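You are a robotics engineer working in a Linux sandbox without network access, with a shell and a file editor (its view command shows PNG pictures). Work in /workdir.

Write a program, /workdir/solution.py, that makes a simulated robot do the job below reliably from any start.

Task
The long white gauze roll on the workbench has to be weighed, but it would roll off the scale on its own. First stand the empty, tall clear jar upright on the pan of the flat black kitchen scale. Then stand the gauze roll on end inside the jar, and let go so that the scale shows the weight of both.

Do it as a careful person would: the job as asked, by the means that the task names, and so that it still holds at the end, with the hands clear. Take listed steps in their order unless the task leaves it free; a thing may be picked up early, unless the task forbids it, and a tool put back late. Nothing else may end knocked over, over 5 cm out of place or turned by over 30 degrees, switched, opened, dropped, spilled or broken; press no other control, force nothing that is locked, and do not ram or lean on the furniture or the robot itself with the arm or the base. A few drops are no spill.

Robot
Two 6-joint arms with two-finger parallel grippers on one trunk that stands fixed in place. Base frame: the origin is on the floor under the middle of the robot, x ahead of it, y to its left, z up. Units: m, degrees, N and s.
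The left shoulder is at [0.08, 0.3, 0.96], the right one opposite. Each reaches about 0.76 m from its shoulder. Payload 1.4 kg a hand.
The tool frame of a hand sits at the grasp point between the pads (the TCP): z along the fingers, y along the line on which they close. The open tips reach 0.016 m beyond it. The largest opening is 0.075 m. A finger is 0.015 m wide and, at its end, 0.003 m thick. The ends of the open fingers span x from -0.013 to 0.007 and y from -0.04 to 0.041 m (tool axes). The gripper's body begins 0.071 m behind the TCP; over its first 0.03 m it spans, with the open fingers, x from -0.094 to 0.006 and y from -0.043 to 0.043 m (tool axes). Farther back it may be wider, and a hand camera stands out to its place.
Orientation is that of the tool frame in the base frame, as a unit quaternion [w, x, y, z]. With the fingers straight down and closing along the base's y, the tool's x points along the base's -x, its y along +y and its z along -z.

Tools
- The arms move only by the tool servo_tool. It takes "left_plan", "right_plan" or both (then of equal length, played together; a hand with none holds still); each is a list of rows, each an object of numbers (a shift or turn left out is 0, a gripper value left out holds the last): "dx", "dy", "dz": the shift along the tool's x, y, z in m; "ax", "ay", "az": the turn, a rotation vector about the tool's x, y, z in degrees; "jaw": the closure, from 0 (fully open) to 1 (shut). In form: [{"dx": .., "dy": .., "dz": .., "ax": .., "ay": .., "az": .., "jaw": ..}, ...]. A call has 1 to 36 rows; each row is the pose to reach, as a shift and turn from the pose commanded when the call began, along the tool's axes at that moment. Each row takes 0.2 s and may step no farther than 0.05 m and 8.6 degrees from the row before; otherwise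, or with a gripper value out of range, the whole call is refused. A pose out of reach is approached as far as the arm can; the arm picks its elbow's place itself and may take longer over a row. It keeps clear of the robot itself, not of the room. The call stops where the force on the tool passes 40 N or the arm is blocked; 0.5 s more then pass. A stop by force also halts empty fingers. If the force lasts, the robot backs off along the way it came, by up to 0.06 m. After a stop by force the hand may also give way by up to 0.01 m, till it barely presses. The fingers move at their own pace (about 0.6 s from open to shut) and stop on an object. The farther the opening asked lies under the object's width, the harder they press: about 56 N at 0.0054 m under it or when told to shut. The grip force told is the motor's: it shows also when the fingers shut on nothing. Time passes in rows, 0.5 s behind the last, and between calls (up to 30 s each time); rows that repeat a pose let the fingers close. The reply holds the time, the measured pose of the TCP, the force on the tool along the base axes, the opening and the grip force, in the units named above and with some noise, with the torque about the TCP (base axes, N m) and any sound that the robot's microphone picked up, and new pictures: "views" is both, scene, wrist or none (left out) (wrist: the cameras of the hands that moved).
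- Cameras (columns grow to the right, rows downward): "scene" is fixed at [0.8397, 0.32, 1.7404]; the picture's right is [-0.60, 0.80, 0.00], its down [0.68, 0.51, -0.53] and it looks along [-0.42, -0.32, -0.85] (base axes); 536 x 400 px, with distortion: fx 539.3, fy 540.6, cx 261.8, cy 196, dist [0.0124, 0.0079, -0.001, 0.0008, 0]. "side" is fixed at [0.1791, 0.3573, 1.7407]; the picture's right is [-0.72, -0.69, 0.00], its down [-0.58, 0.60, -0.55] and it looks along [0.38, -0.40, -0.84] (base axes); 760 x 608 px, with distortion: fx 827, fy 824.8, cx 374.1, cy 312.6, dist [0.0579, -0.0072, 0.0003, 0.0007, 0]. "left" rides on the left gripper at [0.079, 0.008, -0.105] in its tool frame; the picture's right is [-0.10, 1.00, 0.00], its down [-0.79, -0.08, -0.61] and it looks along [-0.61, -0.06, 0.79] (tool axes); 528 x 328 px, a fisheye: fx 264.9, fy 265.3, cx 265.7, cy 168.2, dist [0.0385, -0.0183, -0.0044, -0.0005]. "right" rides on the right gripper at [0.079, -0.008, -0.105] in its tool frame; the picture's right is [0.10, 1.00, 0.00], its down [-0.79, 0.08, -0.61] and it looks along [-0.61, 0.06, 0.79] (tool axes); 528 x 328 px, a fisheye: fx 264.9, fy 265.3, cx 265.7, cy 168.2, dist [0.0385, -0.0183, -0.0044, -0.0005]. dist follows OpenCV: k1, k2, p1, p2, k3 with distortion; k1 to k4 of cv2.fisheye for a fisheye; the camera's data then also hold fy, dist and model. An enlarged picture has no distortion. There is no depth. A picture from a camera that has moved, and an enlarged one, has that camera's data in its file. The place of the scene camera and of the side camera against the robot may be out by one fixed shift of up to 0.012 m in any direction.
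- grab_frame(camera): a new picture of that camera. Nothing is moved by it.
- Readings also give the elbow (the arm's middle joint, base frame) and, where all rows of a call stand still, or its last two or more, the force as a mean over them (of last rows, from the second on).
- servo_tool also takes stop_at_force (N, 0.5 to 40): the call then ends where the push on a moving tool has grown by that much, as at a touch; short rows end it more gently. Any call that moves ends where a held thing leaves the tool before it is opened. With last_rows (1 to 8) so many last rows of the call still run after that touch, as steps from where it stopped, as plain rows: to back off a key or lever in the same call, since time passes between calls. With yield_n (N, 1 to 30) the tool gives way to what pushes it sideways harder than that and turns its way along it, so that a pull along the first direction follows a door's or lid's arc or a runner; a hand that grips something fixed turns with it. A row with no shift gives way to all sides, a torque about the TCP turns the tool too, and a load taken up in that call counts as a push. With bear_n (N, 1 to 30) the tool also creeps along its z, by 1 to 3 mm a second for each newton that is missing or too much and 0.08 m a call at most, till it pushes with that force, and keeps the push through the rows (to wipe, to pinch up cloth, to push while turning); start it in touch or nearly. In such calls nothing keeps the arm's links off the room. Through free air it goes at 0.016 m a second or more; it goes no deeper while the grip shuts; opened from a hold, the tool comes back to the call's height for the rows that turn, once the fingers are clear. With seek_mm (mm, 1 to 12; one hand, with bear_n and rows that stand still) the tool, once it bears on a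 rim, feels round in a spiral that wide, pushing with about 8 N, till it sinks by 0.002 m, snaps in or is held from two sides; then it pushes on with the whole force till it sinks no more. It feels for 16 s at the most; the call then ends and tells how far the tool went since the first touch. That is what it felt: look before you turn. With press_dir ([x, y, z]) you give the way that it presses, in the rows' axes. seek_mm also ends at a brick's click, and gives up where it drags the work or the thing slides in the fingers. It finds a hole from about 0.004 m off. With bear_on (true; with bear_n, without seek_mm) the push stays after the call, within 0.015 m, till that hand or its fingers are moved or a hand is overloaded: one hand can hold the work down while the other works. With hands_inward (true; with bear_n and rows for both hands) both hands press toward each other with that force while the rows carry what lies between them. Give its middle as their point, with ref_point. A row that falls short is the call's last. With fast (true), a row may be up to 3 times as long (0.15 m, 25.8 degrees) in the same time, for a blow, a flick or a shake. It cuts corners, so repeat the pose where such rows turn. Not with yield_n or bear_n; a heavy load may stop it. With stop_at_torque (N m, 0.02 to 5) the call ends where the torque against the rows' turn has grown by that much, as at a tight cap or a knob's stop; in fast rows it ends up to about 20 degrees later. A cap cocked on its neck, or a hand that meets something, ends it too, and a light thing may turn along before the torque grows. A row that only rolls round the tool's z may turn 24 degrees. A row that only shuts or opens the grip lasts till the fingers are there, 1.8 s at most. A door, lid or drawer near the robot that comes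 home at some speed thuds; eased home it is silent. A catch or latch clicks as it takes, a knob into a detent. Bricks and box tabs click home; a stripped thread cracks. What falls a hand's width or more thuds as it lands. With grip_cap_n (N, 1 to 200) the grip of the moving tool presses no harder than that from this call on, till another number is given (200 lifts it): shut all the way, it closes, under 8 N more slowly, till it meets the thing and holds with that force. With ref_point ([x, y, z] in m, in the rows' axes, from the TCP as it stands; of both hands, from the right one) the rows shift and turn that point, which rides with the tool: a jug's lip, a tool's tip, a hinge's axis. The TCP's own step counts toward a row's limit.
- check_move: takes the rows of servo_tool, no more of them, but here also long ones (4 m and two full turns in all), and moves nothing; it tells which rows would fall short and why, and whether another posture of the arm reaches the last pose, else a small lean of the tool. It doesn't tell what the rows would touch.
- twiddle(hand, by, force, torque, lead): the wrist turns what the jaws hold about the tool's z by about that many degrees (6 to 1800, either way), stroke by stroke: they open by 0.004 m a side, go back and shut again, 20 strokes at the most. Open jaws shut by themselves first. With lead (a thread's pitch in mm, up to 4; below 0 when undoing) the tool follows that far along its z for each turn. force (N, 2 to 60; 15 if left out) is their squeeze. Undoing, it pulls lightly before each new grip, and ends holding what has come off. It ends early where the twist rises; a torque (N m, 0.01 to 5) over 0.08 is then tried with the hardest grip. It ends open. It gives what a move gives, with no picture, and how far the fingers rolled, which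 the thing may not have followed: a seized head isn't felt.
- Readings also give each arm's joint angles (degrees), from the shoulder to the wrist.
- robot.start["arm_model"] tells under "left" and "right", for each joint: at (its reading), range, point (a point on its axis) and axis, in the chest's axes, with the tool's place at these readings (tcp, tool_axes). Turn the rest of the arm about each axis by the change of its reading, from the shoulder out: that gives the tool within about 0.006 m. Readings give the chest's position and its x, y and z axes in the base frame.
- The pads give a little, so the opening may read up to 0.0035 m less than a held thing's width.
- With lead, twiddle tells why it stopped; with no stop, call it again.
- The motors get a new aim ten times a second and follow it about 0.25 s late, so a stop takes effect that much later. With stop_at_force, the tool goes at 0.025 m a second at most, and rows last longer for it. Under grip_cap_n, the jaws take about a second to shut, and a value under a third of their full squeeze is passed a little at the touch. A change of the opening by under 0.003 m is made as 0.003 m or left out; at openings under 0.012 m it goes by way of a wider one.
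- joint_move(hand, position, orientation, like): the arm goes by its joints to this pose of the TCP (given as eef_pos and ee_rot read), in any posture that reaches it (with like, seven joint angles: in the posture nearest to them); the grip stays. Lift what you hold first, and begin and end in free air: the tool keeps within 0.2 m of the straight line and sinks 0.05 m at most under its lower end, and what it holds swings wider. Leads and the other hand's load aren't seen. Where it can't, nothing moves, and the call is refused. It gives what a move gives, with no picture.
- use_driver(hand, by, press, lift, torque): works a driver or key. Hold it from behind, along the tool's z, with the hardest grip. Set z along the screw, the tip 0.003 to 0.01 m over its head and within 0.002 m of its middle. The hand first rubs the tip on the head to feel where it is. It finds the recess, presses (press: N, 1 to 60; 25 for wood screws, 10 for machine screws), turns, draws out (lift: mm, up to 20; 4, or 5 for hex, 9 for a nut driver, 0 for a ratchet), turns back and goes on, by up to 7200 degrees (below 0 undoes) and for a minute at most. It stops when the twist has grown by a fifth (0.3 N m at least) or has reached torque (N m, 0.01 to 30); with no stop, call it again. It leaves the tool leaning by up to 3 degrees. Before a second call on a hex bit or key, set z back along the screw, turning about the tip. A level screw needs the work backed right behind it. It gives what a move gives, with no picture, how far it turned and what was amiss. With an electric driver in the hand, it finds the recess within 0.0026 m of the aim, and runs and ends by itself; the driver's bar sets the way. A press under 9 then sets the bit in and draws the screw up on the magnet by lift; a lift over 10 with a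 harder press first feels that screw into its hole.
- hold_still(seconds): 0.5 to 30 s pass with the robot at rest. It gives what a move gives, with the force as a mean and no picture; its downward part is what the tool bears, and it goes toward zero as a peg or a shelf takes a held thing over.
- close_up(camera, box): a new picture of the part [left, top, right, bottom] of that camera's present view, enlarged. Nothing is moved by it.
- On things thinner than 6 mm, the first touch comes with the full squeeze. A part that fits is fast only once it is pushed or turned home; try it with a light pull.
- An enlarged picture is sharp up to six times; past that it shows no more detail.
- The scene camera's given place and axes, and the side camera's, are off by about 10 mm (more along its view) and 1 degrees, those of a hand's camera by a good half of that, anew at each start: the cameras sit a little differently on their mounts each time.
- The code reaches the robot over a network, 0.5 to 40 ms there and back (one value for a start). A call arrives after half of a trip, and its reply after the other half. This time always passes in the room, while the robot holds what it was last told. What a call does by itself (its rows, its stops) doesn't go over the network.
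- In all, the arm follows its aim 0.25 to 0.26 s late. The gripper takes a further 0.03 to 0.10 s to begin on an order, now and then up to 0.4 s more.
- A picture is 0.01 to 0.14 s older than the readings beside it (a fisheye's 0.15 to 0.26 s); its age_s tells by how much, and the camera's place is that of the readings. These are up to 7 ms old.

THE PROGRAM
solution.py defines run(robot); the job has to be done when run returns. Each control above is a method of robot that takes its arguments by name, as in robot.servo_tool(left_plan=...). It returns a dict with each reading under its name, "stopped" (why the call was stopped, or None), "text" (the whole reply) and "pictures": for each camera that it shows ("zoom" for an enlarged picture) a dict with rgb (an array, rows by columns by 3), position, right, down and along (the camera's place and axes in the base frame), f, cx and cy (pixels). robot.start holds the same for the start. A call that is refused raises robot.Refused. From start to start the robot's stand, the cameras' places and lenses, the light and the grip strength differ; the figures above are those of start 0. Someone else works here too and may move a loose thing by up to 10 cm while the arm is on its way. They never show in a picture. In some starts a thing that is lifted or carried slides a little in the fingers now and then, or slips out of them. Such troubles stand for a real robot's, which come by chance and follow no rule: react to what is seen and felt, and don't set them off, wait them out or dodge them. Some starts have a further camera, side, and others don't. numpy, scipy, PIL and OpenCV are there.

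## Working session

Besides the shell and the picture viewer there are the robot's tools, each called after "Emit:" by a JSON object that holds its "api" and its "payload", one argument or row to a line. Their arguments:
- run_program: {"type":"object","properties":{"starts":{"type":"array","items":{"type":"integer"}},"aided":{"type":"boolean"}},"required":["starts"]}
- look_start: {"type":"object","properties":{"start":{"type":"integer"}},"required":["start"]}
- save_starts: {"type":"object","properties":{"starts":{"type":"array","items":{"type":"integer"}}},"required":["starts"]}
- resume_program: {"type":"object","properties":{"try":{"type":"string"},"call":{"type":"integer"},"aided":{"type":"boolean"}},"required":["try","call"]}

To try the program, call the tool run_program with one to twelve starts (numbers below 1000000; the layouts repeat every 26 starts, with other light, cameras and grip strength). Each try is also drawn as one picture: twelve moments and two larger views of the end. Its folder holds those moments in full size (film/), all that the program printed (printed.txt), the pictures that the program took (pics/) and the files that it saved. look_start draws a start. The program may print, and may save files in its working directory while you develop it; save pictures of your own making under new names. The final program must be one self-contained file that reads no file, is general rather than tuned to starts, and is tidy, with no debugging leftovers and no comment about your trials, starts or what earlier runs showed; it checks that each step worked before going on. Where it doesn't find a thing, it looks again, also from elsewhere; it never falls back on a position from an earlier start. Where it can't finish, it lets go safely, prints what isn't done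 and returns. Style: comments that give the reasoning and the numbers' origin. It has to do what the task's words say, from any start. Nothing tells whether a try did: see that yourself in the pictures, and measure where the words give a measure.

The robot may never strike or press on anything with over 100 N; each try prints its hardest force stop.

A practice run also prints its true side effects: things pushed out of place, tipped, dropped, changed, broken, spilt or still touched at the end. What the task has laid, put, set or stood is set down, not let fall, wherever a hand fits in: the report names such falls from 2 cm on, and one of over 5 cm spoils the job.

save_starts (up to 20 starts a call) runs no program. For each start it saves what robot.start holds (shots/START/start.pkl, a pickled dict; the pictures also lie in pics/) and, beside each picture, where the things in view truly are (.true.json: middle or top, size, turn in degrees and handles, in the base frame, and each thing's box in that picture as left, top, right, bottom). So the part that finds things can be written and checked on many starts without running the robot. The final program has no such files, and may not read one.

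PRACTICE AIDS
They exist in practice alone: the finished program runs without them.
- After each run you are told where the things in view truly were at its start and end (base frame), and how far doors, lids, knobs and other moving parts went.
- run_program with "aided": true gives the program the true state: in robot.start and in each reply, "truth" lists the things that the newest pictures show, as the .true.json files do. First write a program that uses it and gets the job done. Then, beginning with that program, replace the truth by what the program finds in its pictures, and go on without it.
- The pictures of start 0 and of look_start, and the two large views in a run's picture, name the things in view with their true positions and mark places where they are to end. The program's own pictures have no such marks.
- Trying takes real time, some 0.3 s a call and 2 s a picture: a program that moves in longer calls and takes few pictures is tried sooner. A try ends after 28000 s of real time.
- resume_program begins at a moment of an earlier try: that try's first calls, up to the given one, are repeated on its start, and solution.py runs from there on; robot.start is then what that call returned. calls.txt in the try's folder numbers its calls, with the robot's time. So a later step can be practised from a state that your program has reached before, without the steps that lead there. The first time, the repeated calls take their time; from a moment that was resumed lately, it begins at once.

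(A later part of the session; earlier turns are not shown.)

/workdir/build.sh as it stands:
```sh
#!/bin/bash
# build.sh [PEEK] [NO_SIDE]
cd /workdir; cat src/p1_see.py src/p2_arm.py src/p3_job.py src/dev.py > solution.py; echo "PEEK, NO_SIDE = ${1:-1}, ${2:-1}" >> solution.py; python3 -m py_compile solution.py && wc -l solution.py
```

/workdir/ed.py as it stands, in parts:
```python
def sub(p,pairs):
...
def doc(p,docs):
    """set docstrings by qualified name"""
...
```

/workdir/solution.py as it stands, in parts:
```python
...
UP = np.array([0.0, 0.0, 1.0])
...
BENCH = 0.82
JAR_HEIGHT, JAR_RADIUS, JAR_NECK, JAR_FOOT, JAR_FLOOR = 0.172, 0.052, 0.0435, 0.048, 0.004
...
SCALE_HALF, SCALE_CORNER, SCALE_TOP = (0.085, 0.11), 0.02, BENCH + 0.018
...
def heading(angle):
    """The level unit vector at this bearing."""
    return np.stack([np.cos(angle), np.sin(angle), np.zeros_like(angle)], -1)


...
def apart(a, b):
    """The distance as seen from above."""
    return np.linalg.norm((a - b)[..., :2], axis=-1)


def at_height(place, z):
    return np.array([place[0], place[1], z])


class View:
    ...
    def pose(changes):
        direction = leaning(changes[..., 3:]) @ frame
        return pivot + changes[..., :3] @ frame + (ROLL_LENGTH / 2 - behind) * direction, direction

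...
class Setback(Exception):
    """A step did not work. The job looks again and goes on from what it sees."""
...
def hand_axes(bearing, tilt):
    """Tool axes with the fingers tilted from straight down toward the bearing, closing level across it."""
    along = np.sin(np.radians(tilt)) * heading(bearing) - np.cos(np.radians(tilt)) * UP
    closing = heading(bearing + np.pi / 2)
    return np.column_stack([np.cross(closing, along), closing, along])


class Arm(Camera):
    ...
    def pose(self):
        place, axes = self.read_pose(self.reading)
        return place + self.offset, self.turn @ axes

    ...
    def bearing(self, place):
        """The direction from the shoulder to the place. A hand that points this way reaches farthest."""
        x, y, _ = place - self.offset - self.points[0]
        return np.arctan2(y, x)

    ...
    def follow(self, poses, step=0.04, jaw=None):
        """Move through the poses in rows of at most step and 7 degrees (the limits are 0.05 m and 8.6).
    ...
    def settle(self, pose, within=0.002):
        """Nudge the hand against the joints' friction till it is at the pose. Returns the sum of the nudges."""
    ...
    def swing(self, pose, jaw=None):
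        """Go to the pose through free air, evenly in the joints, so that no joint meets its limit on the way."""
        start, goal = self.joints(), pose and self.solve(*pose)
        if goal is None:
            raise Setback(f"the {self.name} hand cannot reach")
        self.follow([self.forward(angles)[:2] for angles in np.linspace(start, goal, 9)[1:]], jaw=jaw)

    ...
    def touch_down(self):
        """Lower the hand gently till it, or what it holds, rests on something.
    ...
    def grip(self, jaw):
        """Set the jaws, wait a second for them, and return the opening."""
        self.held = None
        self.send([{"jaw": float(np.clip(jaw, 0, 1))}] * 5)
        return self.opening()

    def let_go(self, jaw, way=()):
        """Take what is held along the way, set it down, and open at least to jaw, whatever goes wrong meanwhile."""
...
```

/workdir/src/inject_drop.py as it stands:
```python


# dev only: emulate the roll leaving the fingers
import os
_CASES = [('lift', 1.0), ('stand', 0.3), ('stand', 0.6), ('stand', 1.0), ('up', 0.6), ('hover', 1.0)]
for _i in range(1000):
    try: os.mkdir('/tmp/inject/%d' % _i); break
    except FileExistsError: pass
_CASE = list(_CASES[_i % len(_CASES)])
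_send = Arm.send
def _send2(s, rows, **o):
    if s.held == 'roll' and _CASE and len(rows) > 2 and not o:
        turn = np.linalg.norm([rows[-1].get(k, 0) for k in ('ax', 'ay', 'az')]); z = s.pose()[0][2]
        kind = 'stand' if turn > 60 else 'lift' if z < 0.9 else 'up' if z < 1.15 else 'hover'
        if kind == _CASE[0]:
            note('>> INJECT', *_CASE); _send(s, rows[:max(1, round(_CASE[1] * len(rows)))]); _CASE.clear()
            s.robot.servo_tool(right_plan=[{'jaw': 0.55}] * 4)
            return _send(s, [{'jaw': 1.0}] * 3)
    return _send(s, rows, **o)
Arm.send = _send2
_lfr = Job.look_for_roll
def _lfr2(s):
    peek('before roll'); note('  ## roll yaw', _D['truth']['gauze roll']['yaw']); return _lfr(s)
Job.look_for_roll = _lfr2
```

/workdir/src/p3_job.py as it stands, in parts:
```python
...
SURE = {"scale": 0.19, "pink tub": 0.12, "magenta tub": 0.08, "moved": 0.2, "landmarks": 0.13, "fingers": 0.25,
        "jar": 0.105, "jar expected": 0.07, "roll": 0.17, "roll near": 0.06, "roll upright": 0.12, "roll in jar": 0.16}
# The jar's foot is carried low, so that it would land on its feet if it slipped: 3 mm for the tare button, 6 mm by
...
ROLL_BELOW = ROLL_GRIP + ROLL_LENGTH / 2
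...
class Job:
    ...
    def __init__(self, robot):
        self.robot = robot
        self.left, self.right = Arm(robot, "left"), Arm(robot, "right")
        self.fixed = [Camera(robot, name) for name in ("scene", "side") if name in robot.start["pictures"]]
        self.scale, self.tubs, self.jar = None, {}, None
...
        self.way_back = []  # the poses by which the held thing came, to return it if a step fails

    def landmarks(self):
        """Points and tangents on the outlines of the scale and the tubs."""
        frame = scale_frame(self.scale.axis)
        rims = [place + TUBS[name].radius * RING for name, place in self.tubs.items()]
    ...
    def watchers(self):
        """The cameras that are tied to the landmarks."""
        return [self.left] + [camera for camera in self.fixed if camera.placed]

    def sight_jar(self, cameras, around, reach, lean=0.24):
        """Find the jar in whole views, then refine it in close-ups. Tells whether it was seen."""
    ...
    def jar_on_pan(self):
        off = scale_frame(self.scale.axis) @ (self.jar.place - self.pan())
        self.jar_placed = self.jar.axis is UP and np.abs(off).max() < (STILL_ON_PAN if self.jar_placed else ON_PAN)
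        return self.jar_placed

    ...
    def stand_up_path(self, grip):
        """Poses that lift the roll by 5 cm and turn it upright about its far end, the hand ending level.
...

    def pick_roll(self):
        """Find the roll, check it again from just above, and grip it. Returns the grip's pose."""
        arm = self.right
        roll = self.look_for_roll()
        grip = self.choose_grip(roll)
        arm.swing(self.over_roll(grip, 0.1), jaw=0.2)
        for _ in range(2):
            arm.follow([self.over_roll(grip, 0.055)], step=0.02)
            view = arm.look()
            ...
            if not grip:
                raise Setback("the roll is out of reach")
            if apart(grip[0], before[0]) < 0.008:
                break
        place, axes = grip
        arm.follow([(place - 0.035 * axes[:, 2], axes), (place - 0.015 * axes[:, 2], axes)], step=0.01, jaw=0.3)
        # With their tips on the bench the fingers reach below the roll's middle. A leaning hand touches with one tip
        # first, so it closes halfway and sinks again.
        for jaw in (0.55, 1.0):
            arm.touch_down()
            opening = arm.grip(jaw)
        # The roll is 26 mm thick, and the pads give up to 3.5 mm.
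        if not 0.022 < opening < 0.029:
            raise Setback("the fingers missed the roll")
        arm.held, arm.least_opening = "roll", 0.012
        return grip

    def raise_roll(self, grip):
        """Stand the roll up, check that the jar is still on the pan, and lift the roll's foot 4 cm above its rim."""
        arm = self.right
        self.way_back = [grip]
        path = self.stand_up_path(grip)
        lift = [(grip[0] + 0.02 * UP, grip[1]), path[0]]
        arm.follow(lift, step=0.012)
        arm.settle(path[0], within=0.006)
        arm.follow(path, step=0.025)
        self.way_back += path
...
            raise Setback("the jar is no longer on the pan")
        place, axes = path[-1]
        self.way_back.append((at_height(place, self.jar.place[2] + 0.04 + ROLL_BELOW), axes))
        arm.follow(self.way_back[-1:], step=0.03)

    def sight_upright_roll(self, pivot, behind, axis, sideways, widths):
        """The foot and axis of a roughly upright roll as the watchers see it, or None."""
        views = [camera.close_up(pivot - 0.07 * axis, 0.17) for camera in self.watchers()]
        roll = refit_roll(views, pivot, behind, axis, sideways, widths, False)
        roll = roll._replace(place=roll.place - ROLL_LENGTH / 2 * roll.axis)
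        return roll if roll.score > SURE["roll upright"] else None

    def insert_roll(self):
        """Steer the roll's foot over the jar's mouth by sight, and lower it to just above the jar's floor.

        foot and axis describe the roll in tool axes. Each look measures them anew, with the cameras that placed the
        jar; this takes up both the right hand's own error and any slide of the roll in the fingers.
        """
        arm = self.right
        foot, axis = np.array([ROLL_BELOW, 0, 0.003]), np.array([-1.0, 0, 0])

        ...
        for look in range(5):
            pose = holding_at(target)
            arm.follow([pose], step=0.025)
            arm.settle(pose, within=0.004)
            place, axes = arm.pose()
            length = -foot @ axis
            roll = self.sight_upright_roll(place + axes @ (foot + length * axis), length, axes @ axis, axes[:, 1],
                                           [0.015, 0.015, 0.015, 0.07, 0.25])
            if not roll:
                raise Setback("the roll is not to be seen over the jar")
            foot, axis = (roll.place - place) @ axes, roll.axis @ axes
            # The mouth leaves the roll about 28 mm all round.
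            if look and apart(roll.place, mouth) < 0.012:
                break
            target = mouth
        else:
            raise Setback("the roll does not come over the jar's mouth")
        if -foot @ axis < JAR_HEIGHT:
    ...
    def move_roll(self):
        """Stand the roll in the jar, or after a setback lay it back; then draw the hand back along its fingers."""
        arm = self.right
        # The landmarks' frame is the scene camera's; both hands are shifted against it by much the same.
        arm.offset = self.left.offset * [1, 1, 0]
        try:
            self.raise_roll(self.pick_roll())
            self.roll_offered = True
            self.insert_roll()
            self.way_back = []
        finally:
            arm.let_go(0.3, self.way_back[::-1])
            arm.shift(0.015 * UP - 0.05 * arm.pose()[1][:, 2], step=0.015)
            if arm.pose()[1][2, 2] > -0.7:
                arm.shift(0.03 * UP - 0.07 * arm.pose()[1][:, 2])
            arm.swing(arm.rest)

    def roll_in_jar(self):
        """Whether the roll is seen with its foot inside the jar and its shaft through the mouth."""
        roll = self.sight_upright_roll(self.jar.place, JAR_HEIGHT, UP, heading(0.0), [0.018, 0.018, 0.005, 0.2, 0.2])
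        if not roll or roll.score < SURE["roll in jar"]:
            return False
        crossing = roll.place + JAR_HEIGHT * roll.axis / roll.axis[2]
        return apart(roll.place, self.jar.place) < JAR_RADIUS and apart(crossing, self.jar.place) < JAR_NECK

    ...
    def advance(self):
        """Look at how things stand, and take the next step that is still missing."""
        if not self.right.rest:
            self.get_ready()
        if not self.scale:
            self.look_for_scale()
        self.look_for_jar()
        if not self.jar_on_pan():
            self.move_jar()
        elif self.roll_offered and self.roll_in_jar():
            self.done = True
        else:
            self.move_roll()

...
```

```bash
cd /workdir && for d in runs/020_*; do echo "== $d"; sed -n '/INJECT/,$p' $d/out.txt | grep -E ">>|before roll|roll yaw|roll whole|roll near|roll grip|[0-9] roll 0" | sed 's/ jar \[.*foot 8[0-9]* roll/ roll/' | cut -c11-75 | head -14; done
```

```text
== runs/020_start30
>> INJECT stand 0.30
>> Setback: the roll slipped out of the fingers.
  ## before roll  roll [555 -293 853] t 64 foot 816 
  ## roll yaw -61
roll 0.34 [520 -283 833] [-0.37 0.93 0.00]
roll whole 0.25 [560 -291 836] [-0.53 0.85 -0.02]
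roll near 0.12 [559 -293 845] [-0.52 0.85 0.05] [-0.75 -2.0 12.5]
roll grip 25
>> Done: the jar stands on the pan, and the roll stands in the ja
== runs/020_start31
>> INJECT stand 1.0
>> Setback: the roll slipped out of the fingers.
  ## before roll  roll [484 -136 938] t 90 foot 820 
  ## roll yaw 155
roll 0.19 [428 -206 833] [0.74 0.68 -0.00]
roll whole 0.14 [578 -64 847] [0.85 0.53 -0.03]
roll whole 0.08 [649 -362 835] [-0.99 0.15 0.06]
roll whole 0.09 [415 -537 837] [0.55 0.84 0.02]
roll whole 0.14 [703 4.4 828] [0.85 0.52 -0.00]
>> Setback: the roll is not to be seen.
  ## before roll  roll [484 -136 938] t 90 foot 820 
  ## roll yaw 155
roll 0.19 [428 -206 833] [0.74 0.68 -0.00]
roll whole 0.13 [571 -71 847] [0.86 0.51 -0.01]
== runs/020_start32
>> INJECT lift 1.0
>> Setback: the roll slipped out of the fingers.
  ## before roll  roll [541 -268 833] t 108 foot 817 
  ## roll yaw -80
roll 0.36 [529 -306 833] [-0.18 0.98 0.00]
roll whole 0.25 [525 -282 844] [-0.19 0.98 -0.01]
roll near 0.16 [525 -292 829] [-0.20 0.98 -0.01] [-0.01 -10.6 -4.
roll near 0.18 [524 -295 837] [-0.21 0.98 0.02] [-1.7 -3.0 4.5]
roll grip 25
>> Done: the jar stands on the pan, and the roll stands in the ja
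== runs/020_start33
>> INJECT up 0.60
>> Setback: the roll slipped out of the fingers.
  ## before roll  roll [498 -48 938] t 90 foot 820 
  ## roll yaw -7.0
roll 0.18 [474 -155 833] [0.20 0.98 0.00]
roll whole 0.08 [595 -29 827] [-0.84 0.54 0.05]
roll whole 0.14 [592 -12.4 839] [-0.27 0.96 -0.02]
roll whole 0.11 [381 -324 840] [-0.78 0.63 -0.05]
roll whole 0.16 [565 29 841] [0.77 0.64 -0.00]
>> Setback: the roll is not to be seen.
  ## before roll  roll [498 -48 938] t 90 foot 820 
  ## roll yaw -7.0
roll 0.20 [334 86 833] [-0.84 0.55 -0.00]
roll whole 0.14 [247 187 837] [-0.80 0.60 0.02]
== runs/020_start35
>> INJECT stand 0.60
>> Setback: the roll slipped out of the fingers.
  ## before roll  roll [97 -391 13.0] t 21 foot -4.0 
  ## roll yaw -23
roll 0.13 [775 -127 833] [-0.21 0.98 0.00]
roll whole 0.14 [614 -86 827] [-0.36 0.93 0.01]
roll whole 0.08 [409 -376 834] [-0.79 0.62 -0.02]
roll whole 0.11 [633 5.4 837] [0.20 0.98 -0.02]
>> Setback: the roll is not to be seen.
  ## before roll  roll [97 -391 13.0] t 21 foot -4.0 
  ## roll yaw -23
roll 0.12 [757 -62 833] [-0.23 0.97 0.00]
roll whole 0.11 [597 -89 840] [-0.40 0.92 -0.00]
roll whole 0.08 [408 -375 836] [-0.79 0.61 -0.03]
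== runs/020_start36
>> INJECT hover 1.0
>> Setback: the roll slipped out of the fingers.
  ## before roll  roll [576 -113 956] t 90 foot 838 
  ## roll yaw -48
roll 0.16 [675 -85 833] [0.75 0.66 0.00]
roll whole 0.11 [608 -142 838] [-0.09 1.00 0.03]
roll whole 0.07 [434 -538 827] [0.80 0.60 -0.01]
roll whole 0.16 [675 -48 847] [0.81 0.58 -0.02]
>> Setback: the roll is not to be seen.
  ## before roll  roll [576 -113 956] t 90 foot 838 
  ## roll yaw -48
roll 0.14 [471 -176 833] [0.88 0.47 0.00]
roll whole 0.11 [603 -144 835] [-0.09 0.99 0.04]
roll whole 0.07 [439 -549 831] [0.74 0.67 -0.02]
```

```bash
cd /workdir && python3 - <<'E'
from ed import *
p='src/p3_job.py'
sub(p,[
('"roll upright": 0.12, "roll in jar": 0.16}','"roll held": 0.12, "roll standing": 0.16}'),
("self.scale, self.tubs, self.jar = None, {}, None\n","self.scale, self.tubs, self.jar, self.roll_left_at = None, {}, None, None\n"),
("self.jar_placed = self.roll_offered = self.done = False","self.jar_placed = self.done = False"),
(("        for jaw in (0.55, 1.0):","    def sight_upright_roll"),
'''        arm.touch_down()
        arm.grip(0.55)
        arm.touch_down()
        self.grip_roll(grip)
        path = self.stand_up_path(grip)
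        arm.follow([(place + 0.02 * UP, axes), path[0]], step=0.012)
        arm.settle(path[0], within=0.006)
        arm.follow(path, step=0.025)
        self.way_back += path

    def pick_standing_roll(self, roll):
        """Grip a roll that has landed on its end: the level hand comes down over its top with the jaws wide open."""
        arm = self.right
        axes = hand_axes(arm.bearing(roll.place), 90)
        place = roll.place + ROLL_BELOW * roll.axis + 0.005 * axes[:, 2]
        # The hand's camera hangs 0.105 m behind the TCP, lower than the jar's rim.
        if apart(place - 0.105 * axes[:, 2], self.jar.place) < JAR_RADIUS + 0.03:
            raise Setback("the roll stands behind the jar")
        arm.swing((place + 0.09 * UP - 0.06 * axes[:, 2], axes), jaw=0.0)
        arm.settle((place + 0.08 * UP, axes), within=0.004)
        arm.settle((place, axes), within=0.004)
        self.grip_roll((place, axes))

    def grip_roll(self, pose):
        """Shut the jaws and check their opening: the roll is 26 mm thick, and the pads give up to 3.5 mm."""
        if not 0.022 < self.right.grip(1.0) < 0.029:
            raise Setback("the fingers missed the roll")
        self.right.held, self.right.least_opening = "roll", 0.012
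        self.way_back = [pose]

    def raise_roll(self):
        """Check that the jar is still on the pan, and lift the upright roll's foot 4 cm above its rim."""
        if not (self.sight_jar(self.watchers(), self.jar.place, 0.15) and self.jar_on_pan()):
            raise Setback("the jar is no longer on the pan")
        place, axes = self.way_back[-1]
        self.way_back.append((at_height(place, self.jar.place[2] + 0.04 + ROLL_BELOW), axes))
        self.right.follow(self.way_back[-1:], step=0.03)

'''),
("def pick_roll(self):","def pick_lying_roll(self):"),
("def sight_upright_roll(self, pivot, behind, axis, sideways, widths):","def sight_upright_roll(self, pivot, behind, axis, sideways, widths):"),
('return roll if roll.score > SURE["roll upright"] else None','return roll if roll.score > SURE["roll held" if self.right.held else "roll standing"] else None'),
("            self.raise_roll(self.pick_roll())\n            self.roll_offered = True\n",
'''            standing = self.standing_roll()
            if standing:
                self.pick_standing_roll(standing)
            else:
                self.pick_lying_roll()
            self.raise_roll()
'''),
("            self.way_back = []\n        finally:\n            arm.let_go(0.3, self.way_back[::-1])\n",
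 "            self.way_back = []\n        finally:\n            arm.let_go(0.3, self.way_back[::-1])\n            self.roll_left_at = arm.pose()[0]\n"),
("    def roll_in_jar(self):",
'''    def standing_roll(self):
        """The roll, if it is seen on its end outside the jar, below where the hand last let go of it or lost it."""
        if self.roll_left_at is None:
            return None
        pivot = at_height(self.roll_left_at, (BENCH + SCALE_TOP) / 2 + ROLL_BELOW)
        roll = self.sight_upright_roll(pivot, ROLL_BELOW, UP, heading(0.0), [0.03, 0.03, 0.01, 0.03, 0.03])
        return roll if roll and apart(roll.place, self.jar.place) > JAR_RADIUS else None

    def roll_in_jar(self):'''),
('        if not roll or roll.score < SURE["roll in jar"]:\n','        if not roll:\n'),
("elif self.roll_offered and","elif self.roll_left_at is not None and"),
])
doc(p,{'Job.pick_lying_roll':"Find the roll, check it again from just above, grip it and turn it upright."})
E
sed -i "s/^_CASES = .*/_CASES = [('stand', 1.0), ('up', 0.6), ('hover', 1.0), ('stand', 0.8)]/" src/inject_drop.py; rm -rf /tmp/inject; mkdir -m 777 /tmp/inject; ./build.sh 1 1; cat src/inject_drop.py >> solution.py
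```

```text
1432 solution.py
```

Emit:
{"api": "run_program", "payload": {
  "starts": [31,33,36,37],
  "aided": true
}}

```text
start 31: the program ran to its end; ended at 236 s after 208 calls; force stops 0; side effects: clear jar tipped; picture: runs/021_start31/film.png
truly, at the start (base frame, m): clear jar middle [0.549, 0.16, 0.906], turned -142.0 degrees; kitchen scale pan top [0.571, -0.018, 0.838], turned 138.0 degrees; gauze roll middle [0.508, -0.232, 0.833], turned -75.0 degrees; steel comb middle [0.455, -0.251, 0.823], turned -107.0 degrees; tape roll middle [0.358, -0.158, 0.845], turned -113.0 degrees; alcohol bottle middle [0.29, -0.164, 0.894], turned -177.0 degrees; thin flex middle [0.338, -0.079, 0.812]; pink tub middle [0.479, 0.077, 0.872], turned -142.0 degrees; red spatula middle [0.481, 0.075, 0.874], turned -142.0 degrees; dryer nozzle middle [0.41, -0.045, 0.849], turned -106.0 degrees; old receipt middle [0.652, -0.164, 0.82], its own corners [[0.587, -0.128, 0.82], [0.599, -0.217, 0.82], [0.717, -0.201, 0.82], [0.706, -0.112, 0.82]], 100% lying open; kitchen scale tare button middle [0.601, 0.096, 0.839], slid to -0.0 (shut 0.0, open 0.002); black flex middle [0.721, -0.372, 0.853]; magenta tub middle [0.709, 0.163, 0.898], turned -132.0 degrees; pin brush middle [0.725, -0.276, 0.836], turned -67.0 degrees; kitchen scale middle [0.583, -0.004, 0.829], turned 138.0 degrees
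truly, at the end (base frame, m): clear jar middle [0.48, -0.127, 0.878], turned 109.0 degrees; kitchen scale pan top [0.572, -0.019, 0.838], turned 136.0 degrees; gauze roll middle [0.492, -0.018, 0.851], turned -133.0 degrees; alcohol bottle middle [0.258, -0.19, 0.894], turned 167.0 degrees; steel comb middle [0.455, -0.252, 0.823], turned -108.0 degrees; tape roll middle [0.359, -0.159, 0.845], turned -111.0 degrees; thin flex middle [0.336, -0.079, 0.811]; red spatula middle [0.481, 0.076, 0.874], turned -142.0 degrees; pink tub middle [0.479, 0.078, 0.872], turned -143.0 degrees; dryer nozzle middle [0.403, -0.025, 0.849], turned -111.0 degrees; kitchen scale tare button middle [0.604, 0.095, 0.839], slid to -0.0 (shut 0.0, open 0.002); old receipt middle [0.652, -0.164, 0.82], its own corners [[0.587, -0.128, 0.82], [0.599, -0.217, 0.82], [0.717, -0.201, 0.82], [0.706, -0.112, 0.82]], 100% lying open; magenta tub middle [0.709, 0.163, 0.898], turned -132.0 degrees; black flex middle [0.72, -0.373, 0.852]; kitchen scale middle [0.584, -0.006, 0.829], turned 136.0 degrees; pin brush middle [0.725, -0.276, 0.836], turned -67.0 degrees
truly, parts that move: kitchen scale tare button slides from 0 (shut) to 2 (open) mm: -0 at the start, -0 to -0 on the way, -0 at the end
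Setback: the roll slipped out of the fingers.
Setback: the fingers missed the roll.
Setback: the right hand did not get where it was sent.
Setback: the jar is not to be seen.
Setback: the jar is not to be seen.
Setback: the jar is not to be seen.
Setback: the jar is not to be seen.
Not done: the jar was not seen standing on the pan, so the roll is not weighed.

start 33: the program ran to its end; ended at 250 s after 224 calls; force stops 0; side effects: none; picture: runs/021_start33/film.png
truly, at the start (base frame, m): clear jar middle [0.549, 0.245, 0.906], turned -139.0 degrees; kitchen scale pan top [0.58, 0.069, 0.838], turned 141.0 degrees; gauze roll middle [0.53, -0.148, 0.833], turned -72.0 degrees; steel comb middle [0.477, -0.17, 0.823], turned -104.0 degrees; pink tub middle [0.484, 0.159, 0.872], turned -139.0 degrees; red spatula middle [0.485, 0.157, 0.874], turned -139.0 degrees; tape roll middle [0.376, -0.082, 0.845], turned -110.0 degrees; alcohol bottle middle [0.308, -0.092, 0.894], turned -174.0 degrees; kitchen scale tare button middle [0.604, 0.185, 0.839], slid to -0.0 (shut 0.0, open 0.002); dryer nozzle middle [0.421, 0.033, 0.849], turned -103.0 degrees; kitchen scale middle [0.592, 0.083, 0.829], turned 141.0 degrees; thin flex middle [0.351, -0.005, 0.812]; black transformer middle [0.466, 0.096, 0.662], turned -129.0 degrees; magenta tub middle [0.709, 0.257, 0.898], turned -129.0 degrees; black flex middle [0.749, -0.276, 0.853]; old receipt middle [0.669, -0.073, 0.82], its own corners [[0.602, -0.04, 0.82], [0.619, -0.128, 0.82], [0.737, -0.106, 0.82], [0.72, -0.017, 0.82]], 100% lying open
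truly, at the end (base frame, m): clear jar middle [0.603, 0.081, 0.924], turned -139.0 degrees; kitchen scale pan top [0.58, 0.069, 0.838], turned 141.0 degrees; gauze roll middle [0.611, 0.083, 0.96], turned -107.0 degrees; red spatula middle [0.485, 0.157, 0.874], turned -139.0 degrees; pink tub middle [0.484, 0.159, 0.872], turned -139.0 degrees; steel comb middle [0.479, -0.172, 0.823], turned -105.0 degrees; alcohol bottle middle [0.308, -0.092, 0.894], turned -174.0 degrees; tape roll middle [0.376, -0.082, 0.845], turned -110.0 degrees; kitchen scale tare button middle [0.604, 0.185, 0.839], slid to -0.0 (shut 0.0, open 0.002); dryer nozzle middle [0.421, 0.033, 0.849], turned -103.0 degrees; magenta tub middle [0.709, 0.257, 0.898], turned -129.0 degrees; kitchen scale middle [0.592, 0.083, 0.829], turned 141.0 degrees; thin flex middle [0.35, -0.004, 0.811]; black flex middle [0.748, -0.277, 0.852]; old receipt middle [0.669, -0.073, 0.82], its own corners [[0.602, -0.04, 0.82], [0.619, -0.128, 0.82], [0.737, -0.106, 0.82], [0.72, -0.017, 0.82]], 100% lying open; mauve rag middle [0.754, -0.341, 0.827], its own corners [[0.658, -0.287, 0.824], [0.709, -0.444, 0.821], [0.848, -0.368, 0.824], [0.807, -0.253, 0.823]], 81% lying open
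truly, parts that move: kitchen scale tare button slides from 0 (shut) to 2 (open) mm: -0 at the start, -0 to -0 on the way, -0 at the end
Setback: the jar slipped out of the fingers.
Setback: the jar slid in the fingers.
Setback: the roll slipped out of the fingers.
Setback: the fingers missed the roll.
Done: the jar stands on the pan, and the roll stands in the jar.

start 36: the program ran to its end; ended at 188 s after 169 calls; force stops 0; side effects: paper towel roll on the floor; picture: runs/021_start36/film.png
truly, at the start (base frame, m): clear jar middle [0.587, 0.128, 0.906], turned -147.0 degrees; kitchen scale pan top [0.595, -0.051, 0.838], turned 133.0 degrees; gauze roll middle [0.516, -0.26, 0.833], turned -79.0 degrees; steel comb middle [0.461, -0.275, 0.823], turned -112.0 degrees; tape roll middle [0.372, -0.174, 0.845], turned -117.0 degrees; alcohol bottle middle [0.304, -0.175, 0.894], turned 178.0 degrees; thin flex middle [0.358, -0.094, 0.812]; dryer nozzle middle [0.433, -0.066, 0.849], turned -110.0 degrees; pink tub middle [0.511, 0.051, 0.872], turned -147.0 degrees; red spatula middle [0.512, 0.049, 0.874], turned -147.0 degrees; old receipt middle [0.665, -0.203, 0.82], its own corners [[0.602, -0.162, 0.82], [0.607, -0.251, 0.82], [0.727, -0.245, 0.82], [0.722, -0.155, 0.82]], 100% lying open; kitchen scale tare button middle [0.633, 0.06, 0.839], slid to -0.0 (shut 0.0, open 0.002); kitchen scale middle [0.608, -0.038, 0.829], turned 133.0 degrees; black flex middle [0.717, -0.415, 0.853]; pin brush middle [0.729, -0.32, 0.836], turned -72.0 degrees; mauve rag middle [0.714, -0.48, 0.827], its own corners [[0.625, -0.414, 0.824], [0.656, -0.576, 0.821], [0.803, -0.52, 0.824], [0.778, -0.4, 0.823]], 81% lying open
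truly, at the end (base frame, m): clear jar middle [0.609, -0.048, 0.924], turned -160.0 degrees; kitchen scale pan top [0.595, -0.051, 0.838], turned 133.0 degrees; gauze roll middle [0.162, -0.616, 0.013], turned -50.0 degrees; alcohol bottle middle [0.304, -0.175, 0.894], turned 178.0 degrees; tape roll middle [0.372, -0.174, 0.845], turned -117.0 degrees; steel comb middle [0.461, -0.275, 0.823], turned -112.0 degrees; thin flex middle [0.358, -0.094, 0.812]; dryer nozzle middle [0.433, -0.066, 0.849], turned -110.0 degrees; red spatula middle [0.512, 0.049, 0.874], turned -147.0 degrees; pink tub middle [0.511, 0.051, 0.872], turned -147.0 degrees; old receipt middle [0.665, -0.203, 0.82], its own corners [[0.602, -0.162, 0.82], [0.607, -0.251, 0.82], [0.727, -0.245, 0.82], [0.722, -0.155, 0.82]], 100% lying open; kitchen scale tare button middle [0.633, 0.06, 0.839], slid to -0.0 (shut 0.0, open 0.002); kitchen scale middle [0.608, -0.038, 0.829], turned 133.0 degrees; black flex middle [0.716, -0.417, 0.852]; pin brush middle [0.729, -0.32, 0.836], turned -72.0 degrees; mauve rag middle [0.714, -0.48, 0.827], its own corners [[0.625, -0.414, 0.824], [0.656, -0.576, 0.821], [0.803, -0.52, 0.824], [0.778, -0.4, 0.823]], 81% lying open
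truly, parts that move: kitchen scale tare button slides from 0 (shut) to 2 (open) mm: -0 at the start, -0 to -0 on the way, -0 at the end
Setback: the roll slipped out of the fingers.
Setback: the roll is not to be seen.
Setback: the roll is not to be seen.
Setback: the roll is not to be seen.
Setback: the roll is not to be seen.
Not done: the jar stands on the pan, but the roll was not seen standing in it.

start 37: the program ran to its end; ended at 209 s after 201 calls; force stops 0; side effects: none; picture: runs/021_start37/film.png
truly, at the start (base frame, m): clear jar middle [0.53, 0.229, 0.906], turned -140.0 degrees; kitchen scale pan top [0.56, 0.053, 0.838], turned 140.0 degrees; gauze roll middle [0.508, -0.164, 0.833], turned -72.0 degrees; steel comb middle [0.455, -0.186, 0.823], turned -105.0 degrees; tape roll middle [0.354, -0.097, 0.845], turned -110.0 degrees; pink tub middle [0.464, 0.144, 0.872], turned -140.0 degrees; red spatula middle [0.466, 0.142, 0.874], turned -139.0 degrees; alcohol bottle middle [0.286, -0.106, 0.894], turned -175.0 degrees; dryer nozzle middle [0.401, 0.018, 0.849], turned -103.0 degrees; thin flex middle [0.33, -0.02, 0.812]; kitchen scale tare button middle [0.584, 0.168, 0.839], slid to -0.0 (shut 0.0, open 0.002); black flex middle [0.727, -0.293, 0.853]; old receipt middle [0.648, -0.09, 0.82], its own corners [[0.581, -0.056, 0.82], [0.597, -0.145, 0.82], [0.715, -0.123, 0.82], [0.699, -0.035, 0.82]], 100% lying open; black transformer middle [0.446, 0.08, 0.662], turned -130.0 degrees; mauve rag middle [0.731, -0.359, 0.827], its own corners [[0.635, -0.304, 0.824], [0.685, -0.461, 0.821], [0.825, -0.387, 0.824], [0.784, -0.271, 0.823]], 81% lying open; pin brush middle [0.726, -0.198, 0.836], turned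 -65.0 degrees
truly, at the end (base frame, m): clear jar middle [0.562, 0.058, 0.924], turned -149.0 degrees; kitchen scale pan top [0.561, 0.053, 0.838], turned 140.0 degrees; gauze roll middle [0.564, 0.06, 0.96], turned -71.0 degrees; steel comb middle [0.455, -0.186, 0.823], turned -104.0 degrees; alcohol bottle middle [0.286, -0.106, 0.894], turned -175.0 degrees; tape roll middle [0.354, -0.097, 0.845], turned -110.0 degrees; red spatula middle [0.466, 0.142, 0.874], turned -139.0 degrees; pink tub middle [0.464, 0.144, 0.872], turned -140.0 degrees; thin flex middle [0.33, -0.02, 0.812]; dryer nozzle middle [0.401, 0.018, 0.849], turned -103.0 degrees; kitchen scale tare button middle [0.586, 0.168, 0.839], slid to -0.0 (shut 0.0, open 0.002); black flex middle [0.726, -0.295, 0.852]; old receipt middle [0.648, -0.09, 0.82], its own corners [[0.581, -0.056, 0.82], [0.597, -0.145, 0.82], [0.715, -0.123, 0.82], [0.699, -0.035, 0.82]], 100% lying open; mauve rag middle [0.731, -0.359, 0.827], its own corners [[0.635, -0.304, 0.824], [0.685, -0.461, 0.821], [0.825, -0.387, 0.824], [0.784, -0.271, 0.823]], 82% lying open; pin brush middle [0.726, -0.198, 0.836], turned -65.0 degrees; kitchen scale middle [0.572, 0.066, 0.829], turned 140.0 degrees
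truly, parts that move: kitchen scale tare button slides from 0 (shut) to 2 (open) mm: -0 at the start, -0 to 0.6 on the way, -0 at the end
Setback: the jar is no longer where it was.
Setback: the jar is no longer where it was.
Setback: the roll slipped out of the fingers.
Done: the jar stands on the pan, and the roll stands in the jar.
```

```bash
cd /workdir && for d in runs/021_*; do echo "== $d"; sed -n '/INJECT/,$p' $d/out.txt | grep -E ">>| ! |before roll|roll yaw|upright|roll whole|roll near|roll grip|[0-9] roll 0" | sed 's/ jar \[.*foot 8[0-9]* roll/ roll/' | cut -c11-95 | head -10; done
```

```text
== runs/021_start31
>> INJECT hover 1.0
  ! servo_tool None [heard: thud]
>> Setback: the roll slipped out of the fingers.
upright roll 0.23 [497 -24 963] [0.21 0.10 0.97] [-95 -0.03 3.6]
upright roll 0.24 [485 -29 920] [0.08 -0.01 1.00] [-41 49 -26]
roll grip 0.00
>> Setback: the fingers missed the roll.
upright roll 0.16 [524 2.6 966] [0.39 0.22 0.90] [-65 23 7.9]
upright roll 0.24 [495 -14.5 925] [0.04 -0.03 1.00] [0.26 12.8 -21]
>> Setback: the right hand did not get where it was sent.
== runs/021_start33
>> INJECT up 0.60
  ! servo_tool None [heard: thud]
>> Setback: the roll slipped out of the fingers.
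upright roll 0.07 [613 88 959] [0.11 -0.08 0.99] [36 15.9 -0.65]
upright roll 0.08 [497 -17.8 964] [-0.01 0.00 1.00] [18.0 25 17.8]
  ## before roll  roll [454 -122 833] t 169 foot 818 
  ## roll yaw -122
roll 0.22 [452 -121 833] [0.53 0.85 -0.00]
roll whole 0.40 [445 -107 841] [0.52 0.85 -0.00]
roll near 0.29 [444 -102 836] [-0.53 -0.85 0.03] [-1.0 5.2 3.4]
== runs/021_start36
>> INJECT stand 0.80
  ! servo_tool None [heard: thud]
>> Setback: the roll slipped out of the fingers.
upright roll 0.09 [590 -52 964] [0.08 0.12 0.99] [-27 -1.3 3.8]
upright roll 0.08 [541 -152 938] [0.01 0.01 1.00] [15.0 48 -8.1]
  ## before roll  roll [162 -616 13.0] t 53 foot -5.0 
  ## roll yaw -50
roll 0.12 [770 76 833] [0.72 0.69 -0.00]
roll whole 0.11 [611 -140 831] [-0.12 0.99 0.06]
roll whole 0.12 [635 -545 844] [-0.05 1.00 -0.02]
== runs/021_start37
>> INJECT stand 1.0
>> Setback: the roll slipped out of the fingers.
upright roll 0.07 [574 52 952] [-0.26 0.06 0.96] [5.5 7.1 -6.8]
upright roll 0.36 [482 -79 939] [-0.01 -0.00 1.00] [9.4 -8.7 -7.9]
roll grip 24
upright roll 0.29 [515 -25 1176] [-0.07 0.05 1.00] [-7.5 -3.5 -1.8]
upright roll 0.28 [582 36 1165] [0.03 -0.01 1.00] [13.0 -5.6 8.2]
upright roll 0.25 [562 49 1150] [-0.02 0.02 1.00] [-6.8 4.3 -6.2]
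upright roll 0.38 [572 45 963] [-0.02 0.01 1.00] [3.5 0.28 4.0]
>> Done: the jar stands on the pan, and the roll stands in the jar.
```

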